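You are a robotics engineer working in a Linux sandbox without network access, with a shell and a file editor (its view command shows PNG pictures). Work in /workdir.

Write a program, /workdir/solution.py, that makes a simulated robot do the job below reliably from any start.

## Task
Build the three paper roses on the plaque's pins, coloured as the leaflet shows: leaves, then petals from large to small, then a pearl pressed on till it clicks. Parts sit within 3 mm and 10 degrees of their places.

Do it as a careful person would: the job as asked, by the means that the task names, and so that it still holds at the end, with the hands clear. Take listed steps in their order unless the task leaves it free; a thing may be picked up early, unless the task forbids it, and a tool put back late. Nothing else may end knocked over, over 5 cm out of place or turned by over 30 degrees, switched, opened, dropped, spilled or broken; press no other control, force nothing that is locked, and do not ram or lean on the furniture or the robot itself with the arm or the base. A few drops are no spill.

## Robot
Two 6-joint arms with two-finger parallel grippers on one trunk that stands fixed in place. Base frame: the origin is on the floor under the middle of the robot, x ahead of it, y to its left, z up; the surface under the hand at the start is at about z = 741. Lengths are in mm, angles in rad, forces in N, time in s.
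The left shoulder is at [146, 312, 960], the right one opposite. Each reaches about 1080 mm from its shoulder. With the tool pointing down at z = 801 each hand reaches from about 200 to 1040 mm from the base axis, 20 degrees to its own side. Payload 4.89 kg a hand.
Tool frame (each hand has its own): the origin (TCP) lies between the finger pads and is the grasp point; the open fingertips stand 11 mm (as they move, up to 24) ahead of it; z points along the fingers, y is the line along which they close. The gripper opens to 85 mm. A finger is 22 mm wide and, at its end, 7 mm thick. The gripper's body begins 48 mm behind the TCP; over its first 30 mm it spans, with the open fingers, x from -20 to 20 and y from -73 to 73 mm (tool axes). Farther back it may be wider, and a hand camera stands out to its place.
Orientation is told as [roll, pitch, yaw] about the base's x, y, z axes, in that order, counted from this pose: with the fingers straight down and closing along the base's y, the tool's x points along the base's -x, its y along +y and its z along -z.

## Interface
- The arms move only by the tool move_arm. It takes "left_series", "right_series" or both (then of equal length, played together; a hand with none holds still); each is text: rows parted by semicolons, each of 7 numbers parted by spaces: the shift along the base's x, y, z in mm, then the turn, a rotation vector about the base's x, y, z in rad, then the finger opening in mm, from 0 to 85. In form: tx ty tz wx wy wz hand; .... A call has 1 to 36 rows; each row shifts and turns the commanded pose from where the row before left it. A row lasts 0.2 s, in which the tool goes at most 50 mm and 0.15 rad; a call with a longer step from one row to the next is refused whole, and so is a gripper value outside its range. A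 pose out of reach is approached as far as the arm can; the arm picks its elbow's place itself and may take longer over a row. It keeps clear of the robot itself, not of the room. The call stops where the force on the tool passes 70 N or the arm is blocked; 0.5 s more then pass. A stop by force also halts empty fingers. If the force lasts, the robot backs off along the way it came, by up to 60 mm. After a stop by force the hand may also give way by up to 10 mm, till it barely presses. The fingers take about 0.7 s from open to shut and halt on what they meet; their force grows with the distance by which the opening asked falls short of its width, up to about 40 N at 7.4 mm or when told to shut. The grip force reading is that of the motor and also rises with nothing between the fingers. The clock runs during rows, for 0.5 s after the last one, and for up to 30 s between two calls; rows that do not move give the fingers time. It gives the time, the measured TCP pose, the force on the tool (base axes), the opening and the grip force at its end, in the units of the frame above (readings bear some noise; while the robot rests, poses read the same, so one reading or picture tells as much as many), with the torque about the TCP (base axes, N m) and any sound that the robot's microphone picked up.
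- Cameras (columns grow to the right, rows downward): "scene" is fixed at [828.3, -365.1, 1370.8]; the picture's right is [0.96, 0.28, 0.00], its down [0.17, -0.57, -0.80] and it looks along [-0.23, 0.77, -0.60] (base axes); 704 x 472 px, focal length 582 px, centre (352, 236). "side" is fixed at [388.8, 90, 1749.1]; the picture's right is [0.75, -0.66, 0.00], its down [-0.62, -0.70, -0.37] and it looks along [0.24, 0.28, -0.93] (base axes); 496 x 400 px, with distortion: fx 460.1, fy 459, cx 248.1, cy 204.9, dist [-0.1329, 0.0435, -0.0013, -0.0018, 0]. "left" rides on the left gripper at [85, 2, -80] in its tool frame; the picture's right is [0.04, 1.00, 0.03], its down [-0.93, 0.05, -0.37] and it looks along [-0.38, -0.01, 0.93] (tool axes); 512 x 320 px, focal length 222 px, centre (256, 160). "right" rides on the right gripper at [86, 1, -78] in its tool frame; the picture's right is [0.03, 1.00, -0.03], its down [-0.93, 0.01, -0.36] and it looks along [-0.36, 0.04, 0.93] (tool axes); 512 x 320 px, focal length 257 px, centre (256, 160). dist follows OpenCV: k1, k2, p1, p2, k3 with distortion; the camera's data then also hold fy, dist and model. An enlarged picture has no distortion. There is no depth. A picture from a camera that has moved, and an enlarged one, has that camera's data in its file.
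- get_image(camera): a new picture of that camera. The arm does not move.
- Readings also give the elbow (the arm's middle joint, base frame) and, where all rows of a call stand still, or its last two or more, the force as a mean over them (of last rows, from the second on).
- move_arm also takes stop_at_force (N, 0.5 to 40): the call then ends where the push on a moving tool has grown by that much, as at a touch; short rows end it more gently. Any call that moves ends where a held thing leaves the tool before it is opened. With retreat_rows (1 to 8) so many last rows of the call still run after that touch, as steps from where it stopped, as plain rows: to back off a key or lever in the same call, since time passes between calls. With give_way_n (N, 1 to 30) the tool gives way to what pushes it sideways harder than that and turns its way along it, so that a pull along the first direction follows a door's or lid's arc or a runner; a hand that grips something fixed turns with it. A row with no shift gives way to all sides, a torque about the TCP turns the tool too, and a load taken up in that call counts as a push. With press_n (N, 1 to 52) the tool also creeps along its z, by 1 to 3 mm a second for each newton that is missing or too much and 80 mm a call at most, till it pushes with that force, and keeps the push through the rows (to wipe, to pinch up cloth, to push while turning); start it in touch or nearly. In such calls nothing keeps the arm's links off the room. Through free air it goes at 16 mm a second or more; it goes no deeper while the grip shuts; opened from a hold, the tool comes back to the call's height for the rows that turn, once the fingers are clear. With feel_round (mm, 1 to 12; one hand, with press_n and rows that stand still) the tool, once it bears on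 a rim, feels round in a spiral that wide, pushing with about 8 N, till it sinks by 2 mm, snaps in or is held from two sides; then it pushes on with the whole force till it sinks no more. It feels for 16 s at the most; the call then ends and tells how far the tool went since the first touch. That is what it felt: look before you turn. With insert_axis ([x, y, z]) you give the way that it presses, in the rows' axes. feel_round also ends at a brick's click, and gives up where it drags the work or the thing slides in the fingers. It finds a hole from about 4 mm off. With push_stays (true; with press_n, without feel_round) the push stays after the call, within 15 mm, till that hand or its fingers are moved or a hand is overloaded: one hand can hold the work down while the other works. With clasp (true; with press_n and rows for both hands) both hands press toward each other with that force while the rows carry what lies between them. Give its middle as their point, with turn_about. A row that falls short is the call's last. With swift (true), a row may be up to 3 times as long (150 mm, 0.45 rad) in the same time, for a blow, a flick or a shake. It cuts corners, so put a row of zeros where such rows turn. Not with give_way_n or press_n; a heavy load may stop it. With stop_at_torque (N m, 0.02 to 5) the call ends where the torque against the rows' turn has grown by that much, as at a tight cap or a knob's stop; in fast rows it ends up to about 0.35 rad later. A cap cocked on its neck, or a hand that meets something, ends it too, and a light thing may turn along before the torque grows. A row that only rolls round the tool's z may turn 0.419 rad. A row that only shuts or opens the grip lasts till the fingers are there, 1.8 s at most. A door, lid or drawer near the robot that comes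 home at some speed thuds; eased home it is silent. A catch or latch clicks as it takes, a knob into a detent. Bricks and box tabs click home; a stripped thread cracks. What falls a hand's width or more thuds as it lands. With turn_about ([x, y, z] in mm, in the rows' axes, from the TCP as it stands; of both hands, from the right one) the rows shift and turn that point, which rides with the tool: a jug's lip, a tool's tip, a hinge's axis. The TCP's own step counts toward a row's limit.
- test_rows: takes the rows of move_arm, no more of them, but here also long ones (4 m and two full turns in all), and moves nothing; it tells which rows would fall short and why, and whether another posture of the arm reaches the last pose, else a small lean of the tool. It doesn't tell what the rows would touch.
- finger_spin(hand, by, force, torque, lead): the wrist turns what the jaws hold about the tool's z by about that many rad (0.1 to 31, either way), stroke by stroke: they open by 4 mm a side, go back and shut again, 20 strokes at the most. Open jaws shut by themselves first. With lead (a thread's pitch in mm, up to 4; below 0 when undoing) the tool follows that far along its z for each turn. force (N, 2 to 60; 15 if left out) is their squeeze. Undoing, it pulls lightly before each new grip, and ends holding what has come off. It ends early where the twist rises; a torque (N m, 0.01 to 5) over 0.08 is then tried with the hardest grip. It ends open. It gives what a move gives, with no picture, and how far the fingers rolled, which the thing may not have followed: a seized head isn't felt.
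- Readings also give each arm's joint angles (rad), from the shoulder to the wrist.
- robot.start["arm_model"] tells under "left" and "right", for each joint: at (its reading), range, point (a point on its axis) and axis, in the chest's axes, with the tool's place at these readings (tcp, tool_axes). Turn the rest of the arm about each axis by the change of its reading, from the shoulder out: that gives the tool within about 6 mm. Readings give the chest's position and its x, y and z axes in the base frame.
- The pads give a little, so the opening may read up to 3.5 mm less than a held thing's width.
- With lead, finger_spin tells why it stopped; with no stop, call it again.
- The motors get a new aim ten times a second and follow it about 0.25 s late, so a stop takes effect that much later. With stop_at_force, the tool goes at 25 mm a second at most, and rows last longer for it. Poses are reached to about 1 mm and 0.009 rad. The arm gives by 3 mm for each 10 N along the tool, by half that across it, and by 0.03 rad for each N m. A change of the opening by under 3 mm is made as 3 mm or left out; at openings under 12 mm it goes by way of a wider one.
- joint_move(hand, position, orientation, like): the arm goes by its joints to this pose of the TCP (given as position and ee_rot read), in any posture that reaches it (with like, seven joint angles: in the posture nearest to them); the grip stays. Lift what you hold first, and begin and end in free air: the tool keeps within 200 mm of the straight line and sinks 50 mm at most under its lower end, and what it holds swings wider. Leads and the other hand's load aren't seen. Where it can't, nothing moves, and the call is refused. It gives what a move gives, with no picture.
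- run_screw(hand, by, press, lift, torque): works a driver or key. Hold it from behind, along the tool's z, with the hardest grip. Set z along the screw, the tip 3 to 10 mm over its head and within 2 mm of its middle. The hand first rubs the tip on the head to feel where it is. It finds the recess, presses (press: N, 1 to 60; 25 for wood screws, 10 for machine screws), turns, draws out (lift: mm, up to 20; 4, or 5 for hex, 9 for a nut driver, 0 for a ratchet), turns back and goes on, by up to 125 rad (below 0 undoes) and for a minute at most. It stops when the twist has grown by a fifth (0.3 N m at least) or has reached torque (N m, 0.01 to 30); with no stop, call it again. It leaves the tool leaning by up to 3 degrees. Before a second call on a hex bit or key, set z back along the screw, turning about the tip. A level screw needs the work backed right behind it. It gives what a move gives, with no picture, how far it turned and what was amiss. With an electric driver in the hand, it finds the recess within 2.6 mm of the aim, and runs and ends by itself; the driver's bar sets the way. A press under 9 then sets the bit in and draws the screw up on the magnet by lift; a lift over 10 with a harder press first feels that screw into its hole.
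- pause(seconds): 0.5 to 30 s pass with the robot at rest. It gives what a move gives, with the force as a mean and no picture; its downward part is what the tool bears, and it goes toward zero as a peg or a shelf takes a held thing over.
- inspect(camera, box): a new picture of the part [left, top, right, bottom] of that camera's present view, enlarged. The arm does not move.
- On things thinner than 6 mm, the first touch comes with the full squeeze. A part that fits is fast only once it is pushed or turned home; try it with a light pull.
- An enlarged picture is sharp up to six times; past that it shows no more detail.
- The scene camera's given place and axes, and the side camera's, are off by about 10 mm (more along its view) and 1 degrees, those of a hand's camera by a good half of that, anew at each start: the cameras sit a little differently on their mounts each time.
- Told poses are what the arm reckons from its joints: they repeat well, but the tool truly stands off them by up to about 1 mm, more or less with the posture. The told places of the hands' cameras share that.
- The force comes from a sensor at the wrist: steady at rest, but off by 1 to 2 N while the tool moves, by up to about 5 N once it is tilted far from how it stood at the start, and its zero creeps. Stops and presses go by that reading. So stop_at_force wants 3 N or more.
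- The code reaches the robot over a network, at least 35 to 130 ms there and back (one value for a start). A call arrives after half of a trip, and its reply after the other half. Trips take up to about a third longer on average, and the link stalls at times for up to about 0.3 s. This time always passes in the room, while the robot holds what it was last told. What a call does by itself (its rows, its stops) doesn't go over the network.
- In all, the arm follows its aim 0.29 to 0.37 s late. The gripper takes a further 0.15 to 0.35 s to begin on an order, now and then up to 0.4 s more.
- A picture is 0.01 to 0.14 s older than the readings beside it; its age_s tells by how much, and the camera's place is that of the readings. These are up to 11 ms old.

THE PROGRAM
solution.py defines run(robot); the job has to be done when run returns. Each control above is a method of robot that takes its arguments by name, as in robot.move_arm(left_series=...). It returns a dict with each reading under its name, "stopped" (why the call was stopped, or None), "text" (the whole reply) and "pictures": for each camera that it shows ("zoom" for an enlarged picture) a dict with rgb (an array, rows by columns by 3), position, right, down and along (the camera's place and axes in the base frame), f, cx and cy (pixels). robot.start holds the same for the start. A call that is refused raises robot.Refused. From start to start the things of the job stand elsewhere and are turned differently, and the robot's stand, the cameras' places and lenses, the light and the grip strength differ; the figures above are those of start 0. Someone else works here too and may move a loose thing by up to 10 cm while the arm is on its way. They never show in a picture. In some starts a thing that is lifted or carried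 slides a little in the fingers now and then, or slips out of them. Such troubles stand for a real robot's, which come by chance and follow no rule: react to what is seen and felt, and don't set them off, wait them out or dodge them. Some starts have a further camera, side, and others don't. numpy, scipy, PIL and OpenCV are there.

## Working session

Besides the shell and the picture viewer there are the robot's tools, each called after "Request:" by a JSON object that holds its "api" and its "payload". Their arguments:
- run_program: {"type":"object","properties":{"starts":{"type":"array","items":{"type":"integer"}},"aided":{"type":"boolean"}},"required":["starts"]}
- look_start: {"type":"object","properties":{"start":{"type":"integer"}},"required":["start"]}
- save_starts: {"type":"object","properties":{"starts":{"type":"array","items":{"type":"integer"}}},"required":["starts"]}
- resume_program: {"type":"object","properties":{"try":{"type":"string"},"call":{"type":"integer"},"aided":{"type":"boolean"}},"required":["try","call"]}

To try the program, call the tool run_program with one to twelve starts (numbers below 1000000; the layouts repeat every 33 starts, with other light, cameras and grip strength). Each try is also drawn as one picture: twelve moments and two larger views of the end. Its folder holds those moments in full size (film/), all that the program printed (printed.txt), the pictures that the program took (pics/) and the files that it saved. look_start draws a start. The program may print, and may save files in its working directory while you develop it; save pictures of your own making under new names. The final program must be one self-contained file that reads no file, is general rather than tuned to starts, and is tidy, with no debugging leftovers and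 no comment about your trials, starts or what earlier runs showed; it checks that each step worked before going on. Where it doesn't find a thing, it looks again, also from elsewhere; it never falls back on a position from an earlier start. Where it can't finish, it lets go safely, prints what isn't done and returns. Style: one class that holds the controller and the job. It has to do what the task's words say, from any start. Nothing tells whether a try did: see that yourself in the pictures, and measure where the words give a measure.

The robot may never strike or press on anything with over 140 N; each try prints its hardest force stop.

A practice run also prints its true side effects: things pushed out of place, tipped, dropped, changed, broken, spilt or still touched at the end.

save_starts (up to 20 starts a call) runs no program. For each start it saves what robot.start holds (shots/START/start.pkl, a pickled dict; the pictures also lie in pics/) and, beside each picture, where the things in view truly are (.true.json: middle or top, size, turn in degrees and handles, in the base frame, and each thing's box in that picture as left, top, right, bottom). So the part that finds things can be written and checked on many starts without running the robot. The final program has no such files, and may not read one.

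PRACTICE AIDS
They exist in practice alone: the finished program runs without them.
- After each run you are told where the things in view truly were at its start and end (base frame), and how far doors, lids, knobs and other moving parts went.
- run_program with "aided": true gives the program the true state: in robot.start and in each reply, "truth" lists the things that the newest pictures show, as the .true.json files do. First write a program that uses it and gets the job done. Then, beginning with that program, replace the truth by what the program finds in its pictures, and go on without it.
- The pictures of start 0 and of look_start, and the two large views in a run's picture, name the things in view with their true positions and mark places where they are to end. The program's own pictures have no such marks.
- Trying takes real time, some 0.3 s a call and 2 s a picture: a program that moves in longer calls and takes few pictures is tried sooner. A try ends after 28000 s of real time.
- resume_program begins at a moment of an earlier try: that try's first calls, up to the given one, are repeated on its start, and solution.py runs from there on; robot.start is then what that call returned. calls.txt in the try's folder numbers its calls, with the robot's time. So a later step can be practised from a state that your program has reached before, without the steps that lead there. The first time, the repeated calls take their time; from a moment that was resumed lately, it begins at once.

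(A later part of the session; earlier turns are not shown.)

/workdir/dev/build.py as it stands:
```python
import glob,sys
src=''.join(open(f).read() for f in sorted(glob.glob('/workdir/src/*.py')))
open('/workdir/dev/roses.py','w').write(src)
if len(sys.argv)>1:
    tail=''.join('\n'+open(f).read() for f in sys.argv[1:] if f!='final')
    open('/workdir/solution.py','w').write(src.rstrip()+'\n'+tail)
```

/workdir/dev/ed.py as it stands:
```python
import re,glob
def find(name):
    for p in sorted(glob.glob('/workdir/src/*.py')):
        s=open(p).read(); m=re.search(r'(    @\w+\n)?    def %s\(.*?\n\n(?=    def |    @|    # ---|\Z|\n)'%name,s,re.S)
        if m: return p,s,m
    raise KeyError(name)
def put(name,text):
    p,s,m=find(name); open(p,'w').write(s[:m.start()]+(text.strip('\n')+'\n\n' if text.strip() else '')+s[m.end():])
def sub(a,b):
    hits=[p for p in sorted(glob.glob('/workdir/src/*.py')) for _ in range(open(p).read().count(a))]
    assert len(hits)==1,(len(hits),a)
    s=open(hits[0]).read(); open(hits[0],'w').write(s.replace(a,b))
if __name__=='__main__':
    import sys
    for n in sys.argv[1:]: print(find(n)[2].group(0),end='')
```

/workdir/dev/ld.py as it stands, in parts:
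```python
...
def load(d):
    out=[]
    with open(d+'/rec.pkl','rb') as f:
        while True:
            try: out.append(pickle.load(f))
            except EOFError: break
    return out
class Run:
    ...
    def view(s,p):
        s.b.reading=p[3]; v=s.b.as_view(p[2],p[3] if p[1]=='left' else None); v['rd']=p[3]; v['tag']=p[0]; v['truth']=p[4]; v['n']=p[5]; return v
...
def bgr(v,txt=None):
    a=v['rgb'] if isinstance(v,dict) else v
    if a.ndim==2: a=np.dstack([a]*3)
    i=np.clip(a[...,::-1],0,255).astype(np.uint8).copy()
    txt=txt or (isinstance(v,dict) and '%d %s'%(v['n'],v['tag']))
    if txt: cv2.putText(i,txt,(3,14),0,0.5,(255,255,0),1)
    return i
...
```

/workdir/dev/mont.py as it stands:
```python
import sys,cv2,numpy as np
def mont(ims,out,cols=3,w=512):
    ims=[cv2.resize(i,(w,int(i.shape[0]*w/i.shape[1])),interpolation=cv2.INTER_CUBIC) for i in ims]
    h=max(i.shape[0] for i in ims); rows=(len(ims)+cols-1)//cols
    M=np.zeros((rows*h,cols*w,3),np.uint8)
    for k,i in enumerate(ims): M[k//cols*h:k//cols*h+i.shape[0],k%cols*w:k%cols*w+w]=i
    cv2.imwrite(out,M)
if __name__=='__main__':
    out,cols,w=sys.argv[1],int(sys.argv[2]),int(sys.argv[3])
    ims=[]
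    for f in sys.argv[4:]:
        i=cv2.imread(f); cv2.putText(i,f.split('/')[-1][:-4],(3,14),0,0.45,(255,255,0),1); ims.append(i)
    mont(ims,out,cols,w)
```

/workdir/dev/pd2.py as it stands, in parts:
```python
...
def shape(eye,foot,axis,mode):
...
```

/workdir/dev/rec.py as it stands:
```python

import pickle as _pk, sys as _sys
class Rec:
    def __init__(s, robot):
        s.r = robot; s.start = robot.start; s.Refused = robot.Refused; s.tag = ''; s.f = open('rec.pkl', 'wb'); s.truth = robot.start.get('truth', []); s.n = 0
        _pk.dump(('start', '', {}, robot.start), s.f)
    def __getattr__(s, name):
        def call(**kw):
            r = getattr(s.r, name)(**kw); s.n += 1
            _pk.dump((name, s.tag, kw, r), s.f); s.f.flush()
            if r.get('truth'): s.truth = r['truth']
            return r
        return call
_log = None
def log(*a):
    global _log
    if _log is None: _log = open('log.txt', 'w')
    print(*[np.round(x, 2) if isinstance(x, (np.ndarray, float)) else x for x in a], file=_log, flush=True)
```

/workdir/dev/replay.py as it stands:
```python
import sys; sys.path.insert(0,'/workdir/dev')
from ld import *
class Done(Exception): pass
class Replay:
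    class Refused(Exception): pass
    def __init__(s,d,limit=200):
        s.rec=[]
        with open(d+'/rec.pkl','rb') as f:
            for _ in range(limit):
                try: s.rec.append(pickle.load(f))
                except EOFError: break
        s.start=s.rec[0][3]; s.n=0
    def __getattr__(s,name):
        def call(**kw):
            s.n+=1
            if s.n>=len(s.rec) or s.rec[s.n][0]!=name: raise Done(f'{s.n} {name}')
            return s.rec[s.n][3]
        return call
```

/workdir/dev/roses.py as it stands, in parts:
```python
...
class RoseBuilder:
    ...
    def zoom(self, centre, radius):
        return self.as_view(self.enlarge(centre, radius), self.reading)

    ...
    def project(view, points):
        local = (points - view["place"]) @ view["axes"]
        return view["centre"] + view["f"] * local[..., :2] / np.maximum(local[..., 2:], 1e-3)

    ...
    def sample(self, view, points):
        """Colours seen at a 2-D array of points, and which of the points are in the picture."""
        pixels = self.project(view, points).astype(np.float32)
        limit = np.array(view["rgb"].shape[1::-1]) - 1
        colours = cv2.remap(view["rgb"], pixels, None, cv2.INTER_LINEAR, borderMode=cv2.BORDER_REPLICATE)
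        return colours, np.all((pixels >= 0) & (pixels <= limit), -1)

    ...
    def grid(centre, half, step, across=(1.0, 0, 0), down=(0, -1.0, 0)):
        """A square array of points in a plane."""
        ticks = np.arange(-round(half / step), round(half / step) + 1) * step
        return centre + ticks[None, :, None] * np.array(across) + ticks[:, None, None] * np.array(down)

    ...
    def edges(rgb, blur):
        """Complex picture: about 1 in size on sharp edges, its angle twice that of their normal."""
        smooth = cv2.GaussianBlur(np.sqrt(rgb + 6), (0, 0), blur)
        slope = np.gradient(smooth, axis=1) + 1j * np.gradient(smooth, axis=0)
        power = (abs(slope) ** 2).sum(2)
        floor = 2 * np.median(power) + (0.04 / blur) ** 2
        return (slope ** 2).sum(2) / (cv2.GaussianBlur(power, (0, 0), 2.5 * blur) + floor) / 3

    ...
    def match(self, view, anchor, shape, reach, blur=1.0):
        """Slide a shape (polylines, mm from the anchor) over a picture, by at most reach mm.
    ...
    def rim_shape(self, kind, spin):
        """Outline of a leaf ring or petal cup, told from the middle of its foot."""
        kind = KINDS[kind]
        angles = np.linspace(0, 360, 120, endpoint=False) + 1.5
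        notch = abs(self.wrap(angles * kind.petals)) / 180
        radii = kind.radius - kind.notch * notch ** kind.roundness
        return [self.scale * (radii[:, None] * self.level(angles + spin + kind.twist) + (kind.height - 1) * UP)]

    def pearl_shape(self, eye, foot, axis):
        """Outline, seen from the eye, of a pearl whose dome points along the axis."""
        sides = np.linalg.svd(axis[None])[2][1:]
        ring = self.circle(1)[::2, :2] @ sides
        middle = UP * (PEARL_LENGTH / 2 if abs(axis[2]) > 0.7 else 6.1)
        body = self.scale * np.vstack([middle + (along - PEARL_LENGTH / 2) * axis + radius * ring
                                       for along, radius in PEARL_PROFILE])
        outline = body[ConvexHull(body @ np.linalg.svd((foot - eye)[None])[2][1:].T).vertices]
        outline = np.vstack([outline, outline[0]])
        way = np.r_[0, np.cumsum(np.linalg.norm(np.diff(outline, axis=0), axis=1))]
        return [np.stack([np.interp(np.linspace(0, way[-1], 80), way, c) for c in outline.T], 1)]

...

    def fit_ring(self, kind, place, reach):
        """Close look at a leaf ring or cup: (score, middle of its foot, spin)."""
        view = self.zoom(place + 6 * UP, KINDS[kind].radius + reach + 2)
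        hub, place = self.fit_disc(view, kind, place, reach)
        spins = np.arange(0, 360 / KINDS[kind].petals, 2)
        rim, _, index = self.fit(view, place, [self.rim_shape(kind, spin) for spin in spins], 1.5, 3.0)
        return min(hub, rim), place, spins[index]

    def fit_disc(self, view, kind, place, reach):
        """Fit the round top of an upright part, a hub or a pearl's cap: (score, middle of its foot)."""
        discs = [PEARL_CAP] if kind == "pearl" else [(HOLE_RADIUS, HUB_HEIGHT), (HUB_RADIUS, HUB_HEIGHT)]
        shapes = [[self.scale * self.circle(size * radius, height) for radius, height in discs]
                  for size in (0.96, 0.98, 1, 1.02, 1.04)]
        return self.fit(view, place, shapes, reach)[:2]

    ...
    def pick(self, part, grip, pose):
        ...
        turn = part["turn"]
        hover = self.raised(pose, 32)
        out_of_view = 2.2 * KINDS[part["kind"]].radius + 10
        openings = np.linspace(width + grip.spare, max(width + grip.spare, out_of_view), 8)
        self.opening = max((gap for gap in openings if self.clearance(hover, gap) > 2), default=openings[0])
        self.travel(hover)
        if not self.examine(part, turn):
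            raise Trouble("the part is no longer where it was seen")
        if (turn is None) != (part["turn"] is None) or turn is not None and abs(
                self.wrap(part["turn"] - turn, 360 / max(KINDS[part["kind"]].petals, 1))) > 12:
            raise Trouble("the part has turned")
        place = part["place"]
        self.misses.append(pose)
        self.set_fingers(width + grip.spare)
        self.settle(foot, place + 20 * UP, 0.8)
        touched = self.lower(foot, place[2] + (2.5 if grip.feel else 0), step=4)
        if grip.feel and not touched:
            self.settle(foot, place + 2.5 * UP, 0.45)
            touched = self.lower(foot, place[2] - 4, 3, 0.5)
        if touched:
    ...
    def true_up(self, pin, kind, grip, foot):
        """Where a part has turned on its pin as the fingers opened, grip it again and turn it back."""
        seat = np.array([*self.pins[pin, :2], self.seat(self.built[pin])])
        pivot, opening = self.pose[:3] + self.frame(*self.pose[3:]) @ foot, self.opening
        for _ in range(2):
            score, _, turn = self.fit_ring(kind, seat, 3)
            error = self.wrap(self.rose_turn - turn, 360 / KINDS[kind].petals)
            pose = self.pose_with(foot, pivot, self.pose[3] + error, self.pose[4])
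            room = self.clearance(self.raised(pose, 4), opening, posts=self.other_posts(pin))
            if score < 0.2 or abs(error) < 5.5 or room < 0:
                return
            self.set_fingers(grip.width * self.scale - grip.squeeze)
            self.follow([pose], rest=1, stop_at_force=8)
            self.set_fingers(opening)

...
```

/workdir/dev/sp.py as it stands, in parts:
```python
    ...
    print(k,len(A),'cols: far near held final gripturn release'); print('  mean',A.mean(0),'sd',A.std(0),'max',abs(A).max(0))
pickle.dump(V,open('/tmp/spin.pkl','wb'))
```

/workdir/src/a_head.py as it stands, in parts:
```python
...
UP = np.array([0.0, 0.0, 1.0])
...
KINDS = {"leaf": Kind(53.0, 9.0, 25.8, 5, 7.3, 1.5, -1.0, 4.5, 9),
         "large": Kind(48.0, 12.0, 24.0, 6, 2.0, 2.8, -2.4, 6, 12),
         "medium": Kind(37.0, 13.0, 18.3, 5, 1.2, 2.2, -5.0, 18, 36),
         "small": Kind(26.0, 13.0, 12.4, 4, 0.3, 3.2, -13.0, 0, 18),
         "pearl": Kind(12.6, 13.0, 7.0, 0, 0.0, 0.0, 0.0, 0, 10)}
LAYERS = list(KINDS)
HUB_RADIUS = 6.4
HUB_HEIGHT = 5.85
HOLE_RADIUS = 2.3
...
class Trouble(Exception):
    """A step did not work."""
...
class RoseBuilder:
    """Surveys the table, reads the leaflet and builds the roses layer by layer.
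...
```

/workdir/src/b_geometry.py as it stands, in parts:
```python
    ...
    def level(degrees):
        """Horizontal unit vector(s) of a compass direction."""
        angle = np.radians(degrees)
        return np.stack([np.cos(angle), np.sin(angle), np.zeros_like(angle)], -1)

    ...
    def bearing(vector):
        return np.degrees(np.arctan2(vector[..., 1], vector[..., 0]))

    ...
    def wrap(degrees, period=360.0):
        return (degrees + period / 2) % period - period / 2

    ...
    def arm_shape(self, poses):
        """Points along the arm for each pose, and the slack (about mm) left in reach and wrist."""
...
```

```bash
cd /workdir && cat > /tmp/t4.py <<'E'
import sys,json; sys.path.insert(0,'/workdir/dev')
from ld import *
d='runs/041_start705067/pics/'; pin=np.array([575,465,774.])
L=[]
for f in sorted(glob.glob(d+'*_zoom.json')):
    j=json.load(open(f)); im=cv2.imread(f[:-4]+'png')
    v={'rgb':im[...,::-1].astype(np.float32),'edges':{},'f':j['f'] if 'f' in j else j['fx'],'place':np.array(j['position']),'axes':np.array([j['right'],j['down'],j['along']]).T,'centre':np.array([j['cx'],j['cy']])-.5}
    p=RoseBuilder.project(v,pin); dist=np.linalg.norm(pin-v['place']); n=int(f.split('/')[-1][:3])
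    if 0<p[0]<im.shape[1] and -100<p[1]<im.shape[0]+100 and dist<260 and n>330: L.append(bgr(v,str(n)))
print(len(L)); mont(L[:12],'/tmp/m.png',4,350)
E
python3 /tmp/t4.py
```

```text
7
```

View /tmp/m.png

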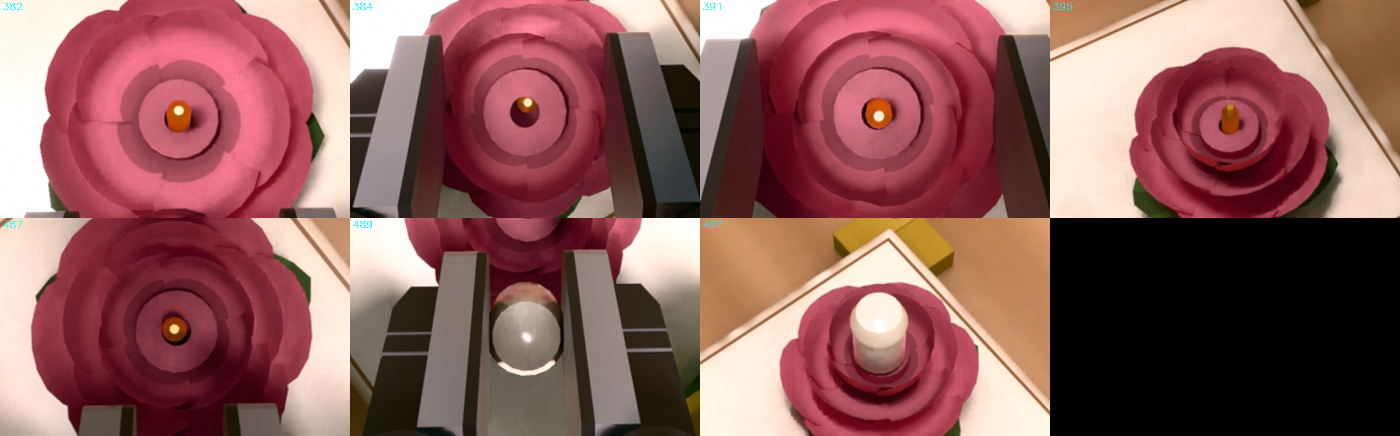

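```bash
cd /workdir && grep -c FIRST /tmp/feas.txt; grep -v "n=" /tmp/feas.txt | grep -vc "no room for the hand"; grep -c "no room" /tmp/feas.txt; python3 - <<'E'
import glob,re,collections,numpy as np
D=collections.defaultdict(list)
for f in glob.glob('runs/0[34][0278]_*/log.txt'):
    for l in open(f):
        m=re.match(r'\d+ fit_ring (\w+) .*\) (\w+) SPINERR (\S+) OFF (\S+)',l)
        if m: D[m[1],m[2]].append(float(m[3]))
for k in sorted(D): a=np.array(D[k]); print(k,len(a),'mean %.1f sd %.1f'%(a.mean(),a.std()),np.sort(abs(a))[-5:])
E
```

```text
0
0
20
('large', 'add_layer') 36 mean -0.2 sd 0.6 [1. 1. 1. 1. 1.]
('large', 'examine') 83 mean 0.1 sd 2.7 [ 1.  1.  1.  1. 24.]
('large', 'true_up') 36 mean 0.1 sd 0.7 [1. 1. 1. 1. 1.]
('leaf', 'add_layer') 36 mean -0.2 sd 0.9 [1. 1. 1. 2. 2.]
('leaf', 'examine') 88 mean 0.3 sd 3.5 [ 1.  1.  1.  1. 32.]
('leaf', 'true_up') 36 mean 0.4 sd 0.8 [1. 1. 2. 2. 2.]
('medium', 'add_layer') 36 mean -0.2 sd 0.9 [1. 1. 2. 2. 2.]
('medium', 'examine') 101 mean -1.0 sd 6.5 [22. 22. 22. 31. 36.]
('medium', 'true_up') 36 mean -1.7 sd 1.4 [4. 4. 4. 4. 5.]
('small', 'add_layer') 36 mean -1.0 sd 1.8 [3. 4. 4. 4. 8.]
('small', 'examine') 139 mean -1.5 sd 13.8 [43. 44. 44. 44. 44.]
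('small', 'true_up') 37 mean -0.3 sd 1.8 [3. 3. 3. 5. 5.]
```

```bash
cd /workdir && cat > /tmp/t5.py <<'E'
import sys,json; sys.path.insert(0,'/workdir/dev')
from replay import *
b=RoseBuilder(Replay('runs/042_start272600',2)); b.scale=1.035
d='runs/041_start705067/pics/'; ims=[]
for n,z in ((384,790),(391,767.6),(395,767.6),(487,767.6),(497,767.6)):
    f=d+'%d_zoom.json'%n; j=json.load(open(f)); im=cv2.imread(f[:-4]+'png')
    v={'rgb':im[...,::-1].astype(np.float32),'edges':{},'f':j['f'] if 'f' in j else j['fx'],'place':np.array(j['position']),'axes':np.array([j['right'],j['down'],j['along']]).T,'centre':np.array([j['cx'],j['cy']])-.5}
    b.zoom=lambda *a:v
    s,p,t=b.fit_ring('small',np.array([575,465,z]),10)
    spins=np.arange(0,90,4); sc=[b.match(v,p,b.rim_shape('small',x),1.5,3.0)[0] for x in spins]
    print(n,round(s,2),p,'off',b.wrap(t+83,90),' '.join('%d'%(100*x) for x in sc))
    P=b.grid(p+7*UP,16,0.08,b.level(-83.),b.level(-173.)); ims.append(bgr(b.sample(v,P)[0],str(n)))
mont(ims[:4],'/tmp/m.png',4,350)
E
python3 /tmp/t5.py; grep -h "fit_ring small" runs/04[02]_*/log.txt | grep examine | awk '{for(i=1;i<=NF;i++) if($i=="SPINERR" && ($(i+1)>9||$(i+1)<-9)) print}' | cut -c1-150 | head
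```

```text
384 0.27 [578.56 468.91 790.  ] off -37.0 24 23 24 24 24 24 23 23 24 24 24 25 26 26 26 26 26 26 25 25 24 24 24
391 0.38 [578.66 469.18 767.6 ] off 13.0 35 36 36 37 38 38 38 36 35 34 34 33 33 32 32 33 33 33 34 34 34 35 35
395 0.34 [577.14 469.81 767.6 ] off 21.0 31 31 31 31 31 32 33 33 33 32 31 31 31 31 31 31 30 30 29 29 29 30 30
487 0.35 [578.31 461.16 767.6 ] off 11.0 34 34 34 34 34 35 34 32 31 31 30 31 31 32 32 32 32 32 32 33 33 34 34
497 0.14 [582.88 468.87 767.6 ] off -25.0 12 12 12 12 12 12 13 13 13 13 13 12 12 12 12 12 12 13 13 13 12 12 12
69 fit_ring small [385.4 291.1 736.6] 10 -> (0.11 [390.8 297.1 736.6] 50.00) examine SPINERR -20 OFF -9
74 fit_ring small [449.0 500.3 736.6] 10 -> (-0.04 [442.8 508.0 736.6] 8.00) examine SPINERR 28 OFF -9
75 fit_ring small [719.2 377.1 736.6] 10 -> (0.23 [724.4 376.3 736.6] 86.00) examine SPINERR -39 OFF -44
67 fit_ring small [492.2 181.2 731.5] 10 -> (0.08 [492.6 185.6 731.5] 32.00) examine SPINERR 13 OFF 30
68 fit_ring small [686.8 59.4 743.4] 10 -> (0.06 [690.6 65.0 743.4] 42.00) examine SPINERR 23 OFF 30
69 fit_ring small [458.6 230.2 731.5] 10 -> (0.05 [450.0 227.6 731.5] 4.00) examine SPINERR 31 OFF -16
81 fit_ring small [758.1 289.3 731.5] 10 -> (-0.05 [750.8 284.6 731.5] 78.00) examine SPINERR -21 OFF 20
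88 fit_ring small [805.9 168.5 731.5] 10 -> (-0.08 [797.6 162.8 731.5] 12.00) examine SPINERR -32 OFF -35
89 fit_ring small [879.4 124.4 731.5] 10 -> (0.07 [885.9 127.1 731.5] 88.00) examine SPINERR 44 OFF -35
95 fit_ring small [670.7 172.4 731.5] 10 -> (0.10 [671.5 170.3 731.5] 66.00) examine SPINERR -43 OFF 30
```

View /tmp/m.png

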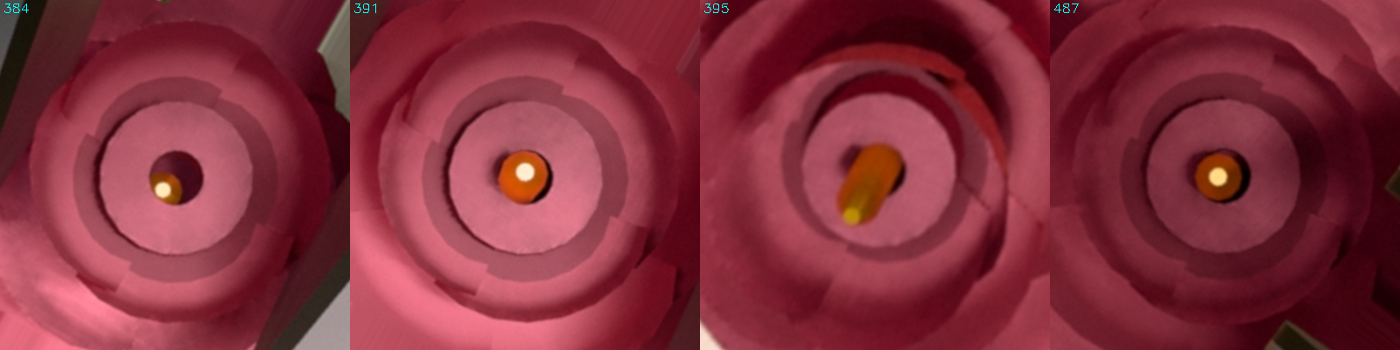

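```bash
cd /workdir && cat > /tmp/c2.py <<'E'
import sys,os,re; sys.path.insert(0,'/workdir/dev')
from ld import *
out=[]
for f in sorted(glob.glob('runs/0[34][0278]_*/log.txt')):
    d=os.path.dirname(f); L=[]
    for l in open(f):
        m=re.match(r'(\d+) fit_ring (small|medium) .*-> \((\S+) \[(.*)\] (\S+)\) (\w+) SPINERR (\S+)',l)
        if m and float(m[3])>0.28: L.append(m)
    if not L or not os.path.exists(d+'/state.pkl'): continue
    R=Run(d); R.b.__dict__.update(pickle.load(open(d+'/state.pkl','rb'))); P={p[5]:p for p in R.pics}
    for m in L:
        v=R.view(P[int(m[1])]); v={k:v[k] for k in ('rgb','edges','f','place','axes','centre')}; v['rgb']=np.uint8(v['rgb'])
        out.append((m[2],m[6],v,np.array(m[4].split(),float),float(m[5])-float(m[7]),R.b.scale,d[5:]+':'+m[1]))
pickle.dump(out,open('/tmp/spin.pkl','wb')); print(len(out))
E
python3 /tmp/c2.py && cat > /tmp/t6.py <<'E'
import sys; sys.path.insert(0,'/workdir/dev')
from replay import *
b=RoseBuilder(Replay('runs/042_start272600',2)); D=pickle.load(open('/tmp/spin.pkl','rb'))
rows=[]
for kind in ('small','medium'):
    K=KINDS[kind]; per=360//K.petals; rs=np.arange(6,K.radius+1,.25); hs=np.arange(0,14,1.); an=np.arange(0,360,1.)
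    A=np.zeros((len(hs),len(rs),per)); n=0
    for k,tag,v,p,yaw,s,name in D:
        if k!=kind: continue
        E=b.edges(np.float32(v['rgb']),1.5); n+=1
        for i,h in enumerate(hs):
            P=p+s*(rs[:,None,None]*b.level(an+yaw)[None]+h*UP); px=b.project(v,P).astype(np.float32)
            t=np.gradient(px,axis=0)@[1,1j]; w=-(t/abs(t))**2
            e=cv2.remap(np.float32(E.real),px,None,1)*w.real+cv2.remap(np.float32(E.imag),px,None,1)*w.imag
            A[i]+=e.reshape(len(rs),K.petals,per).mean(1)
    A/=n; A-=np.median(A,2,keepdims=True)
    for j in range(0,len(rs),2):
        i,a=np.unravel_index(A[:,j].argmax(),A[:,j].shape); print(kind,rs[j],'h',hs[i],'a',a,'%.2f'%A[i,j,a],end=' | ')
    print()
E
python3 /tmp/t6.py
```

```text
333
small 6.0 h 10.0 a 19 0.02 | small 6.5 h 6.0 a 18 0.12 | small 7.0 h 5.0 a 45 0.04 | small 7.5 h 12.0 a 75 0.03 | small 8.0 h 12.0 a 59 0.05 | small 8.5 h 4.0 a 54 0.18 | small 9.0 h 5.0 a 53 0.53 | small 9.5 h 1.0 a 52 0.26 | small 10.0 h 12.0 a 57 0.06 | small 10.5 h 9.0 a 55 0.12 | small 11.0 h 7.0 a 54 0.33 | small 11.5 h 6.0 a 54 0.26 | small 12.0 h 13.0 a 76 0.18 | small 12.5 h 12.0 a 34 0.52 | small 13.0 h 9.0 a 38 0.20 | 
medium 6.0 h 9.0 a 36 0.03 | medium 6.5 h 6.0 a 36 0.10 | medium 7.0 h 6.0 a 9 0.03 | medium 7.5 h 0.0 a 37 0.03 | medium 8.0 h 3.0 a 43 0.05 | medium 8.5 h 3.0 a 43 0.09 | medium 9.0 h 3.0 a 44 0.05 | medium 9.5 h 6.0 a 45 0.11 | medium 10.0 h 4.0 a 43 0.41 | medium 10.5 h 4.0 a 42 0.69 | medium 11.0 h 1.0 a 42 0.39 | medium 11.5 h 0.0 a 42 0.10 | medium 12.0 h 5.0 a 43 0.08 | medium 12.5 h 2.0 a 44 0.06 | medium 13.0 h 5.0 a 43 0.05 | medium 13.5 h 4.0 a 44 0.07 | medium 14.0 h 5.0 a 44 0.12 | medium 14.5 h 5.0 a 44 0.14 | medium 15.0 h 7.0 a 44 0.14 | medium 15.5 h 6.0 a 43 0.26 | medium 16.0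 h 6.0 a 44 0.26 | medium 16.5 h 5.0 a 44 0.17 | medium 17.0 h 0.0 a 43 0.09 | medium 17.5 h 13.0 a 61 0.14 | medium 18.0 h 13.0 a 34 0.50 | medium 18.5 h 9.0 a 37 0.36 | medium 19.0 h 7.0 a 35 0.14 | 
```

```bash
cd /workdir && cat > /tmp/t7.py <<'E'
import sys,json; sys.path.insert(0,'/workdir/dev')
from replay import *
from multiprocessing import Pool
import collections
cv2.setNumThreads(1)
b=RoseBuilder(Replay('runs/042_start272600',2)); D=[d for d in pickle.load(open('/tmp/spin.pkl','rb')) if d[0]=='small']
for n,z,p in ((391,767.6,(578.66,469.18)),(487,767.6,(578.31,461.16))):
    f='runs/041_start705067/pics/%d_zoom.json'%n; j=json.load(open(f)); im=cv2.imread(f[:-4]+'png')
    D.append(('small','x%d'%n,{'rgb':im[...,::-1],'edges':{},'f':j['f'] if 'f' in j else j['fx'],'place':np.array(j['position']),'axes':np.array([j['right'],j['down'],j['along']]).T,'centre':np.array([j['cx'],j['cy']])-.5},np.array([*p,z]),-71,1.035,''))
def seams(spin,s):
    return [s*np.linspace(8.6*b.level(a)+4*UP,11.6*b.level(a)+8*UP,10) for a in spin+53.5+np.arange(0,360,90.)]
def one(i):
    k,tag,v,p,yaw,s,name=D[i]; v={**v,'rgb':np.float32(v['rgb']),'edges':{}}; b.scale=s
    spins=np.arange(0,90,2.)
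    A=np.array([b.match(v,p,b.rim_shape('small',x),1.5,3.0)[0] for x in spins])
    B=np.array([b.match(v,p,seams(x,s),0.5,1.5)[0] for x in spins])
    far=abs(b.wrap(spins-yaw,90))>7
    return tag,[b.wrap(spins[S.argmax()]-yaw,90) for S in (A,B,A+B)],[S[~far].max()-S[far].max() for S in (A,B,A+B)]
with Pool(2) as P: O=P.map(one,range(len(D)))
for tag in sorted({o[0] for o in O}):
    E=np.array([o[1] for o in O if o[0]==tag]); M=np.array([o[2] for o in O if o[0]==tag])
    print(tag,len(E),'mean',E.mean(0),'sd',E.std(0),'max',abs(E).max(0),'margin min',M.min(0),'med',np.median(M,0))
E
timeout 570 python3 /tmp/t7.py
```

```text
add_layer 36 mean [-1.11  0.61  0.61] sd [1.93 0.59 0.59] max [8. 2. 2.] margin min [-0.    0.13  0.17] med [0.02 0.22 0.25]
examine 109 mean [0.12 0.3  0.58] sd [3.08 3.99 3.01] max [ 9. 29. 29.] margin min [-0.   -0.09 -0.08] med [0.01 0.11 0.13]
true_up 37 mean [-0.22  0.59  0.65] sd [1.69 0.54 0.58] max [5. 2. 2.] margin min [0.   0.03 0.09] med [0.02 0.24 0.26]
x391 1 mean [1. 1. 1.] sd [0. 0. 0.] max [1. 1. 1.] margin min [0.01 0.29 0.31] med [0.01 0.29 0.31]
x487 1 mean [-1.  1.  1.] sd [0. 0. 0.] max [1. 1. 1.] margin min [0.   0.17 0.19] med [0.   0.17 0.19]
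```

```bash
cd /workdir && sed -i 's/^    return tag,.*/    return tag,[b.wrap(spins[S.argmax()]-yaw,90) for S in (A,A+.1*B,A+.2*B,A+.4*B,A+B)],[S[~far].max()-S[far].max() for S in (A,A+.2*B,A+B)]/; s/spin+53.5/spin+54/' /tmp/t7.py && echo "print([(o[1],D[i][6],round(np.linalg.norm(D[i][3]-D[i][2]['place']))) for i,o in enumerate(O) if abs(np.array(o[1][1:])).max()>4])" >> /tmp/t7.py && timeout 570 python3 /tmp/t7.py | sed 's/np.float64//g'
```

```text
add_layer 36 mean [-1.11  0.17  0.28  0.28  0.28] sd [1.93 0.76 0.65 0.65 0.65] max [8. 2. 1. 1. 1.] margin min [-0.    0.04  0.16] med [0.02 0.07 0.25]
examine 109 mean [0.12 0.32 0.12 0.1  0.1 ] sd [3.08 1.14 2.79 2.96 2.95] max [ 9.  3. 27. 29. 29.] margin min [-0.   -0.01 -0.08] med [0.01 0.03 0.13]
true_up 37 mean [-0.22 -0.05  0.    0.    0.  ] sd [1.69 0.93 0.74 0.74 0.74] max [5. 3. 1. 1. 1.] margin min [0.   0.03 0.07] med [0.02 0.07 0.25]
x391 1 mean [1. 1. 1. 1. 1.] sd [0. 0. 0. 0. 0.] max [1. 1. 1. 1. 1.] margin min [0.01 0.08 0.35] med [0.01 0.08 0.35]
x487 1 mean [-1.  1.  1.  1.  1.] sd [0. 0. 0. 0. 0.] max [1. 1. 1. 1. 1.] margin min [0.   0.06 0.23] med [0.   0.06 0.23]
[([(3.0), (3.0), (-27.0), (-29.0), (-29.0)], '038_start158:83', 393)]
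```

```bash
cd /workdir && python3 - <<'E'
import sys,json; sys.path.insert(0,'dev')
from replay import *
b=RoseBuilder(Replay('runs/042_start272600',2)); print(b.roll_limit)
d='runs/041_start705067/pics/'
for f in sorted(glob.glob(d+'3[6-9]?_zoom.json')):
    j=json.load(open(f)); print(f[-13:-10],np.round(j['position']),'heading %.0f'%(b.bearing(np.array(j['right']))+90))
P=np.array([[570,463,795,h,35.] for h in range(0,60,6)]); print(b.arm_shape(P)[1])
E
```

```text
175.00021824019274
364 [604. 318. 903.] heading 41
367 [514. 242. 956.] heading 39
369 [ 392.  608. 1100.] heading 69
370 [ 392.  608. 1100.] heading 69
373 [388. 622. 905.] heading 119
380 [388. 621. 902.] heading 119
382 [594. 462. 926.] heading 157
384 [568. 473. 925.] heading 157
391 [568. 473. 909.] heading 156
395 [675. 434. 962.] heading 159
397 [ 372.  367. 1100.] heading 69
398 [ 372.  368. 1100.] heading 69
[-28.   -28.   -28.   -28.    -9.8   17.54  33.19  42.32  52.34  63.16]
```

```bash
cd /workdir && python3 - <<'E'
import sys; sys.path.insert(0,'dev')
from ed import *
put('fit_ring','''    def fit_ring(self, kind, place, reach):
        """Close look at a leaf ring or cup: (score, middle of its foot, spin)."""
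        view = self.zoom(place + 6 * UP, KINDS[kind].radius + reach + 2)
        hub, place = self.fit_disc(view, kind, place, reach)
        spins = np.arange(0, 360 / KINDS[kind].petals, 2)
        rim = np.array([self.match(view, place, self.rim_shape(kind, spin), 1.5, 3.0)[0] for spin in spins])
        seams = 0
        if kind == "small":
            seams = np.array([self.match(view, place, self.seam_shape(spin), 0.5, 1.5)[0] for spin in spins])
        return min(hub, rim.max()), place, spins[np.argmax(rim + seams / 7)]
''')
sub('''    def pearl_shape(self, eye, foot, axis):''','''    def seam_shape(self, spin):
        """Lines along which a small cup's petals overlap; they tell its spin better than its round rim."""
        return [self.scale * np.linspace(*(radius * outward + height * UP for radius, height in SEAM_ENDS), 10)
                for outward in self.level(spin + SEAM_BEARING + np.arange(0, 360, 90))]

    def pearl_shape(self, eye, foot, axis):''')
sub('''HUB_RADIUS = 6.4
''','''SEAM_ENDS = ((8.6, 4.0), (11.6, 8.0))
SEAM_BEARING = 54.0
HUB_RADIUS = 6.4
''')
sub('''        if (turn is None) != (part["turn"] is None) or turn is not None and abs(
                self.wrap(part["turn"] - turn, 360 / max(KINDS[part["kind"]].petals, 1))) > 12:
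            raise Trouble("the part has turned")
''','''        if (turn is None) != (part["turn"] is None):
            raise Trouble("the pearl lies otherwise than it seemed")
        period = 360 if part["kind"] == "pearl" else KINDS[part["kind"]].step
        if turn is not None and abs(self.wrap(part["turn"] - turn, period)) > 12:
            raise Trouble("the part has turned")
''')
sub("abs(error) < 5.5","abs(error) < 5")
E
python3 dev/build.py && python3 dev/build.py dev/rec.py dev/trace.py && awk 'length>112' src/*.py
```

```text
(no output)
```

Request:
{"api": "run_program", "payload": {"starts": [510541,272600,59391,977485,648207,705067], "aided": true}}

```text
start 510541: the program ran to its end; ended at 955 s after 673 calls; force stops 0; side effects: none; picture: runs/044_start510541/film.png
truly, at the start (base frame, mm): leaf ring middle [877.0, 514.0, 744.0], turned 125.0 degrees; leaf ring middle [577.0, 461.0, 744.0], turned 76.0 degrees; leaf ring middle [780.0, 408.0, 744.0], turned -10.0 degrees; large petal cup middle [609.0, 528.0, 745.0], turned -108.0 degrees; large petal cup middle [883.0, 304.0, 745.0], turned -26.0 degrees; large petal cup middle [681.0, 538.0, 745.0], turned -178.0 degrees; medium petal cup middle [714.0, 119.0, 746.0], turned 35.0 degrees; medium petal cup middle [549.0, 272.0, 746.0], turned -2.0 degrees; medium petal cup middle [819.0, 133.0, 746.0], turned 5.0 degrees; small petal cup middle [453.0, 344.0, 746.0], turned 141.0 degrees; small petal cup middle [804.0, 323.0, 746.0], turned -4.0 degrees; small petal cup middle [911.0, 397.0, 746.0], turned 108.0 degrees; pearl stud middle [748.0, 547.0, 746.0], turned 110.0 degrees; pearl stud middle [621.0, 587.0, 746.0], turned 34.0 degrees; pearl stud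 middle [795.0, 238.0, 746.0], turned -144.0 degrees; short shop wall middle [688.0, 12.0, 783.0], turned -75.0 degrees
truly, at the end (base frame, mm): leaf ring middle [687.0, 288.0, 755.0], turned 121.0 degrees; leaf ring middle [693.0, 360.0, 755.0], turned 49.0 degrees; leaf ring middle [699.0, 431.0, 755.0], turned -21.0 degrees; large petal cup middle [699.0, 431.0, 762.0], turned -94.0 degrees; large petal cup middle [693.0, 359.0, 762.0], turned -33.0 degrees; large petal cup middle [688.0, 288.0, 762.0], turned -155.0 degrees; medium petal cup middle [699.0, 431.0, 768.0], turned -93.0 degrees; medium petal cup middle [693.0, 359.0, 768.0], turned 50.0 degrees; medium petal cup middle [687.0, 288.0, 768.0], turned 48.0 degrees; small petal cup middle [699.0, 431.0, 774.0], turned 175.0 degrees; small petal cup middle [693.0, 360.0, 774.0], turned -5.0 degrees; small petal cup middle [687.0, 287.0, 774.0], turned 85.0 degrees; pearl stud middle [699.0, 431.0, 783.0], turned 70.0 degrees; pearl stud middle [687.0, 287.0, 783.0], turned 68.0 degrees; pearl stud middle [693.0, 359.0, 783.0], turned 68.0 degrees; door plaque middle [684.0, 360.0, 760.0], turned -95.0 degrees
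trouble: the part is not in the fingers
trouble: the purple rose's leaf part is not on its seat
trouble: the part is not in the fingers
all three roses are built
spin [0, 0, 2, 1, 2, 0, 2, 1, -1, 0, 0, 0] tilt 0

start 272600: the program ran to its end; ended at 988 s after 666 calls; force stops 0; side effects: none; picture: runs/044_start272600/film.png
truly, at the start (base frame, mm): leaf ring middle [760.0, 323.0, 736.0], turned 99.0 degrees; leaf ring middle [628.0, 302.0, 736.0], turned -96.0 degrees; leaf ring middle [889.0, -149.0, 736.0], turned 63.0 degrees; large petal cup middle [509.0, -21.0, 738.0], turned -90.0 degrees; large petal cup middle [785.0, -31.0, 738.0], turned -134.0 degrees; large petal cup middle [509.0, 275.0, 738.0], turned -117.0 degrees; medium petal cup middle [903.0, 86.0, 738.0], turned 107.0 degrees; medium petal cup middle [897.0, 332.0, 738.0], turned 129.0 degrees; medium petal cup middle [861.0, 288.0, 738.0], turned -168.0 degrees; small petal cup middle [867.0, 208.0, 738.0], turned -136.0 degrees; small petal cup middle [682.0, -79.0, 738.0], turned -30.0 degrees; small petal cup middle [623.0, 124.0, 738.0], turned -71.0 degrees; pearl stud middle [856.0, 392.0, 738.0], turned -18.0 degrees; pearl stud middle [1038.0, 264.0, 738.0], turned 58.0 degrees; pearl stud middle [905.0, -33.0, 738.0], turned 64.0 degrees; short shop wall middle [682.0, -178.0, 777.0], turned -86.0 degrees
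truly, at the end (base frame, mm): leaf ring middle [776.0, 232.0, 748.0], turned 115.0 degrees; leaf ring middle [761.0, 160.0, 748.0], turned -103.0 degrees; leaf ring middle [747.0, 88.0, 748.0], turned 115.0 degrees; large petal cup middle [777.0, 232.0, 755.0], turned -101.0 degrees; large petal cup middle [762.0, 160.0, 755.0], turned -101.0 degrees; large petal cup middle [747.0, 88.0, 755.0], turned -103.0 degrees; medium petal cup middle [776.0, 232.0, 761.0], turned 117.0 degrees; medium petal cup middle [762.0, 160.0, 761.0], turned -174.0 degrees; medium petal cup middle [747.0, 87.0, 761.0], turned -174.0 degrees; small petal cup middle [777.0, 233.0, 767.0], turned -100.0 degrees; small petal cup middle [762.0, 160.0, 767.0], turned -13.0 degrees; small petal cup middle [747.0, 87.0, 767.0], turned -101.0 degrees; pearl stud middle [776.0, 233.0, 777.0], turned 74.0 degrees; pearl stud middle [747.0, 87.0, 777.0], turned 162.0 degrees; pearl stud middle [762.0, 160.0, 777.0], turned 90.0 degrees; door plaque middle [752.0, 162.0, 753.0], turned -101.0 degrees
all three roses are built
spin [0, -2, 0, 0, 0, -2, 2, -1, -1, 1, -2, 0] tilt 0

start 59391: the program ran to its end; ended at 925 s after 617 calls; force stops 0; side effects: none; picture: runs/044_start59391/film.png
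truly, at the start (base frame, mm): leaf ring middle [515.0, 321.0, 736.0], turned 177.0 degrees; leaf ring middle [785.0, 724.0, 736.0], turned 115.0 degrees; leaf ring middle [390.0, 583.0, 736.0], turned 79.0 degrees; large petal cup middle [699.0, 466.0, 737.0], turned -8.0 degrees; large petal cup middle [452.0, 165.0, 737.0], turned 11.0 degrees; large petal cup middle [598.0, 690.0, 737.0], turned -4.0 degrees; medium petal cup middle [674.0, 315.0, 738.0], turned -63.0 degrees; medium petal cup middle [448.0, 441.0, 738.0], turned 163.0 degrees; medium petal cup middle [719.0, 690.0, 738.0], turned 28.0 degrees; small petal cup middle [714.0, 549.0, 738.0], turned -91.0 degrees; small petal cup middle [783.0, 496.0, 738.0], turned 178.0 degrees; small petal cup middle [751.0, 635.0, 738.0], turned -168.0 degrees; pearl stud middle [829.0, 335.0, 738.0], turned 15.0 degrees; pearl stud middle [746.0, 240.0, 738.0], turned -126.0 degrees; pearl stud middle [445.0, 630.0, 738.0], turned 32.0 degrees; street lamp middle [644.0, 14.0, 781.0], turned -83.0 degrees
truly, at the end (base frame, mm): leaf ring middle [609.0, 473.0, 748.0], turned -153.0 degrees; leaf ring middle [618.0, 398.0, 748.0], turned 131.0 degrees; leaf ring middle [599.0, 547.0, 748.0], turned 62.0 degrees; large petal cup middle [599.0, 548.0, 755.0], turned -24.0 degrees; large petal cup middle [609.0, 473.0, 755.0], turned 43.0 degrees; large petal cup middle [618.0, 398.0, 755.0], turned 41.0 degrees; medium petal cup middle [599.0, 548.0, 761.0], turned -81.0 degrees; medium petal cup middle [609.0, 473.0, 761.0], turned 135.0 degrees; medium petal cup middle [619.0, 399.0, 761.0], turned 62.0 degrees; small petal cup middle [599.0, 548.0, 768.0], turned -82.0 degrees; small petal cup middle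 [609.0, 473.0, 768.0], turned -173.0 degrees; small petal cup middle [618.0, 398.0, 768.0], turned -172.0 degrees; pearl stud middle [609.0, 473.0, 777.0], turned 79.0 degrees; pearl stud middle [619.0, 398.0, 777.0], turned 72.0 degrees; pearl stud middle [599.0, 547.0, 777.0], turned 92.0 degrees; door plaque middle [599.0, 471.0, 753.0], turned -83.0 degrees
all three roses are built
spin [2, -2, 1, -1, 6, 4, 2, 2, 1, 1, 0, 1] tilt 0

start 977485: the program ran to its end; ended at 925 s after 645 calls; force stops 0; side effects: none; picture: runs/044_start977485/film.png
truly, at the start (base frame, mm): leaf ring middle [768.0, 527.0, 751.0], turned 173.0 degrees; leaf ring middle [504.0, 583.0, 751.0], turned -81.0 degrees; leaf ring middle [862.0, 238.0, 751.0], turned 21.0 degrees; large petal cup middle [542.0, 360.0, 753.0], turned -71.0 degrees; large petal cup middle [895.0, 533.0, 753.0], turned 141.0 degrees; large petal cup middle [833.0, 657.0, 753.0], turned -174.0 degrees; medium petal cup middle [798.0, 312.0, 753.0], turned -120.0 degrees; medium petal cup middle [555.0, 427.0, 753.0], turned 23.0 degrees; medium petal cup middle [877.0, 438.0, 753.0], turned 57.0 degrees; small petal cup middle [604.0, 95.0, 753.0], turned -107.0 degrees; small petal cup middle [765.0, 472.0, 753.0], turned 17.0 degrees; small petal cup middle [567.0, 274.0, 753.0], turned -100.0 degrees; pearl stud middle [607.0, 375.0, 753.0], turned -54.0 degrees; pearl stud middle [815.0, 390.0, 753.0], turned 2.0 degrees; pearl stud middle [743.0, 202.0, 753.0], turned -165.0 degrees; street lamp middle [735.0, 87.0, 792.0], turned -134.0 degrees
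truly, at the end (base frame, mm): leaf ring middle [685.0, 498.0, 763.0], turned -158.0 degrees; leaf ring middle [692.0, 424.0, 763.0], turned -86.0 degrees; leaf ring middle [697.0, 350.0, 763.0], turned 56.0 degrees; large petal cup middle [685.0, 498.0, 771.0], turned -85.0 degrees; large petal cup middle [690.0, 424.0, 771.0], turned 155.0 degrees; large petal cup middle [697.0, 350.0, 771.0], turned -145.0 degrees; medium petal cup middle [685.0, 499.0, 777.0], turned -84.0 degrees; medium petal cup middle [691.0, 425.0, 777.0], turned -13.0 degrees; medium petal cup middle [698.0, 350.0, 777.0], turned 60.0 degrees; small petal cup middle [685.0, 499.0, 783.0], turned -84.0 degrees; small petal cup middle [690.0, 424.0, 783.0], turned 5.0 degrees; small petal cup middle [697.0, 350.0, 783.0], turned -85.0 degrees; pearl stud middle [685.0, 498.0, 792.0], turned 69.0 degrees; pearl stud middle [691.0, 424.0, 792.0], turned -169.0 degrees; pearl stud middle [697.0, 350.0, 792.0], turned 96.0 degrees; door plaque middle [681.0, 423.0, 768.0], turned -85.0 degrees
all three roses are built
spin [-1, -1, -3, 0, 0, 0, 1, 0, 1, 1, 0, 0] tilt 0

start 648207: the program ran to its end; ended at 981 s after 648 calls; force stops 0; side effects: none; picture: runs/044_start648207/film.png
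truly, at the start (base frame, mm): leaf ring middle [731.0, 387.0, 744.0], turned 16.0 degrees; leaf ring middle [605.0, 330.0, 744.0], turned -89.0 degrees; leaf ring middle [901.0, 356.0, 744.0], turned 120.0 degrees; large petal cup middle [438.0, 99.0, 745.0], turned -66.0 degrees; large petal cup middle [703.0, 33.0, 745.0], turned -109.0 degrees; large petal cup middle [813.0, 53.0, 745.0], turned 175.0 degrees; medium petal cup middle [696.0, 442.0, 745.0], turned -27.0 degrees; medium petal cup middle [893.0, 67.0, 745.0], turned 157.0 degrees; medium petal cup middle [541.0, 209.0, 745.0], turned 109.0 degrees; small petal cup middle [818.0, 201.0, 746.0], turned 109.0 degrees; small petal cup middle [856.0, 281.0, 746.0], turned -51.0 degrees; small petal cup middle [568.0, 70.0, 746.0], turned 129.0 degrees; pearl stud middle [895.0, -14.0, 745.0], turned 134.0 degrees; pearl stud middle [751.0, 95.0, 745.0], turned -27.0 degrees; pearl stud middle [504.0, 161.0, 745.0], turned 76.0 degrees; short shop wall middle [684.0, -103.0, 785.0], turned -88.0 degrees
truly, at the end (base frame, mm): leaf ring middle [712.0, 299.0, 755.0], turned 44.0 degrees; leaf ring middle [701.0, 226.0, 755.0], turned -100.0 degrees; leaf ring middle [690.0, 152.0, 755.0], turned 121.0 degrees; large petal cup middle [712.0, 299.0, 763.0], turned -40.0 degrees; large petal cup middle [700.0, 226.0, 763.0], turned -102.0 degrees; large petal cup middle [689.0, 152.0, 763.0], turned -159.0 degrees; medium petal cup middle [712.0, 299.0, 769.0], turned -28.0 degrees; medium petal cup middle [700.0, 225.0, 769.0], turned -169.0 degrees; medium petal cup middle [690.0, 152.0, 769.0], turned 118.0 degrees; small petal cup middle [712.0, 299.0, 775.0], turned 78.0 degrees; small petal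 cup middle [701.0, 226.0, 775.0], turned -10.0 degrees; small petal cup middle [690.0, 152.0, 775.0], turned 168.0 degrees; pearl stud middle [689.0, 152.0, 784.0], turned 43.0 degrees; pearl stud middle [711.0, 298.0, 784.0], turned 95.0 degrees; pearl stud middle [700.0, 225.0, 784.0], turned 67.0 degrees; door plaque middle [691.0, 227.0, 760.0], turned -99.0 degrees
trouble: the part is no longer where it was seen
all three roses are built
spin [-1, -1, 4, -1, -3, 0, -1, 2, 1, -3, -1, -3] tilt 0

start 705067: the program ran to its end; ended at 908 s after 618 calls; force stops 0; side effects: none; picture: runs/044_start705067/film.png
truly, at the start (base frame, mm): leaf ring middle [720.0, 518.0, 742.0], turned 71.0 degrees; leaf ring middle [544.0, 546.0, 742.0], turned 175.0 degrees; leaf ring middle [432.0, 463.0, 742.0], turned 75.0 degrees; large petal cup middle [805.0, 238.0, 744.0], turned -161.0 degrees; large petal cup middle [364.0, 190.0, 744.0], turned 29.0 degrees; large petal cup middle [711.0, 270.0, 744.0], turned 179.0 degrees; medium petal cup middle [449.0, 203.0, 744.0], turned 78.0 degrees; medium petal cup middle [665.0, 402.0, 744.0], turned 82.0 degrees; medium petal cup middle [619.0, 242.0, 744.0], turned 88.0 degrees; small petal cup middle [388.0, 610.0, 744.0], turned -113.0 degrees; small petal cup middle [368.0, 370.0, 744.0], turned 5.0 degrees; small petal cup middle [494.0, 361.0, 744.0], turned 126.0 degrees; pearl stud middle [816.0, 389.0, 744.0], turned -93.0 degrees; pearl stud middle [557.0, 210.0, 744.0], turned 93.0 degrees; pearl stud middle [644.0, 482.0, 744.0], turned 96.0 degrees; street lamp middle [586.0, 62.0, 786.0], turned -113.0 degrees
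truly, at the end (base frame, mm): leaf ring middle [593.0, 316.0, 754.0], turned 63.0 degrees; leaf ring middle [574.0, 465.0, 754.0], turned -152.0 degrees; leaf ring middle [584.0, 390.0, 754.0], turned 60.0 degrees; large petal cup middle [575.0, 465.0, 762.0], turned -86.0 degrees; large petal cup middle [584.0, 390.0, 762.0], turned 38.0 degrees; large petal cup middle [594.0, 316.0, 762.0], turned 161.0 degrees; medium petal cup middle [575.0, 465.0, 768.0], turned 64.0 degrees; medium petal cup middle [585.0, 390.0, 768.0], turned 61.0 degrees; medium petal cup middle [594.0, 316.0, 768.0], turned 61.0 degrees; small petal cup middle [575.0, 465.0, 774.0], turned -84.0 degrees; small petal cup middle [585.0, 390.0, 774.0], turned 10.0 degrees; small petal cup middle [594.0, 316.0, 774.0], turned 98.0 degrees; pearl stud middle [594.0, 315.0, 784.0], turned 106.0 degrees; pearl stud middle [584.0, 390.0, 784.0], turned 100.0 degrees; pearl stud middle [575.0, 465.0, 784.0], turned 87.0 degrees; door plaque middle [575.0, 389.0, 760.0], turned -83.0 degrees
trouble: the part is no longer where it was seen
all three roses are built
spin [2, 3, -1, -3, 1, 4, 3, 0, 0, -1, 3, 1] tilt 0
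```

```bash
cd /workdir && grep -v " fit \| settle " runs/044_start510541/log.txt | grep -B4 -A1 "TROUBLE the part is not in" | cut -c1-210; grep -h "!!" runs/044_*/log.txt | grep -v snap | cut -c1-200; python3 - <<'E'
import glob,re,collections,numpy as np
D=collections.defaultdict(list)
for f in glob.glob('runs/04[24]_*/log.txt')+glob.glob('runs/038_*/log.txt'):
    for l in open(f):
        m=re.match(r'\d+ fit (sight_pin|sight_held) \S+ -> \((\S+)',l)
        if m: D[m[1]].append(float(m[2]))
        m=re.match(r'\d+ fit_ring (\w+) .*-> \((\S+) .*\) (add_layer|true_up)',l)
        if m: D[m[3]].append(float(m[2]))
        m=re.match(r'\d+ seat_error .*-> (\S+) TRUE.*\| (.*)',l)
        if m: D['seat'].append(max(map(int,m[2].split()))/100); D['seaterr'].append(float(m[1]))
for k in sorted(D): a=np.sort(D[k]); print(k,len(a),a[:6],'med',np.median(a),a[-3:])
E
```

```text
174 set_fingers 9.29 -> None 12.7 8.9N
176 pick {leaf green [877.8 513.7 739.7] 54.00} G13/4 [875.4 508.7 768.1 67.5 40.0] -> None 12.7 8.7N
177 fit_ring leaf [877.6 513.9 769.2] 3 -> (0.31 [878.3 513.7 769.2] 56.00) add_layer SPINERR 0 OFF 7
178    !! stopped in row 8 (left hand): the held thing left the tool; the commanded pose is now the measured o [] [1.4, 2.9, 0.6] 8.9
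178 thread TROUBLE the part is not in the fingers
179 set_fingers 12.90 -> None 12.7 0.0N
--
259 lower 739.68 -> False err -0.54
260 set_fingers 45.00 -> None 45.6 0.0N
261 set_fingers 50.60 -> None 50.5 0.1N
262 set_fingers 44.00 -> None 44.3 0.0N
262 pick TROUBLE the part is not in the fingers
262 add_layer TROUBLE the part is not in the fingers
263 set_fingers 48.30 -> None 48.3 0.0N
594    !! stopped in row 5 (left hand): the held thing left the tool; the commanded pose is now the measured o [] [0.1, -1.7, -1.2] 8.0
178    !! stopped in row 8 (left hand): the held thing left the tool; the commanded pose is now the measured o [] [1.4, 2.9, 0.6] 8.9
add_layer 169 [0.25 0.26 0.26 0.26 0.26 0.26] med 0.65 [0.9  0.9  0.93]
seat 210 [0.48 0.49 0.51 0.53 0.53 0.54] med 0.665 [0.79 0.8  0.81]
seaterr 210 [-2.2  -2.12 -1.92 -1.5  -1.41 -1.39] med 0.02 [2.24 2.26 2.89]
sight_held 210 [0.31 0.38 0.39 0.4  0.44 0.44] med 0.785 [0.95 0.96 0.97]
sight_pin 210 [0.26 0.28 0.29 0.31 0.32 0.32] med 0.42 [0.51 0.51 0.52]
true_up 170 [0.17 0.19 0.21 0.22 0.22 0.22] med 0.435 [0.7  0.71 0.77]
```

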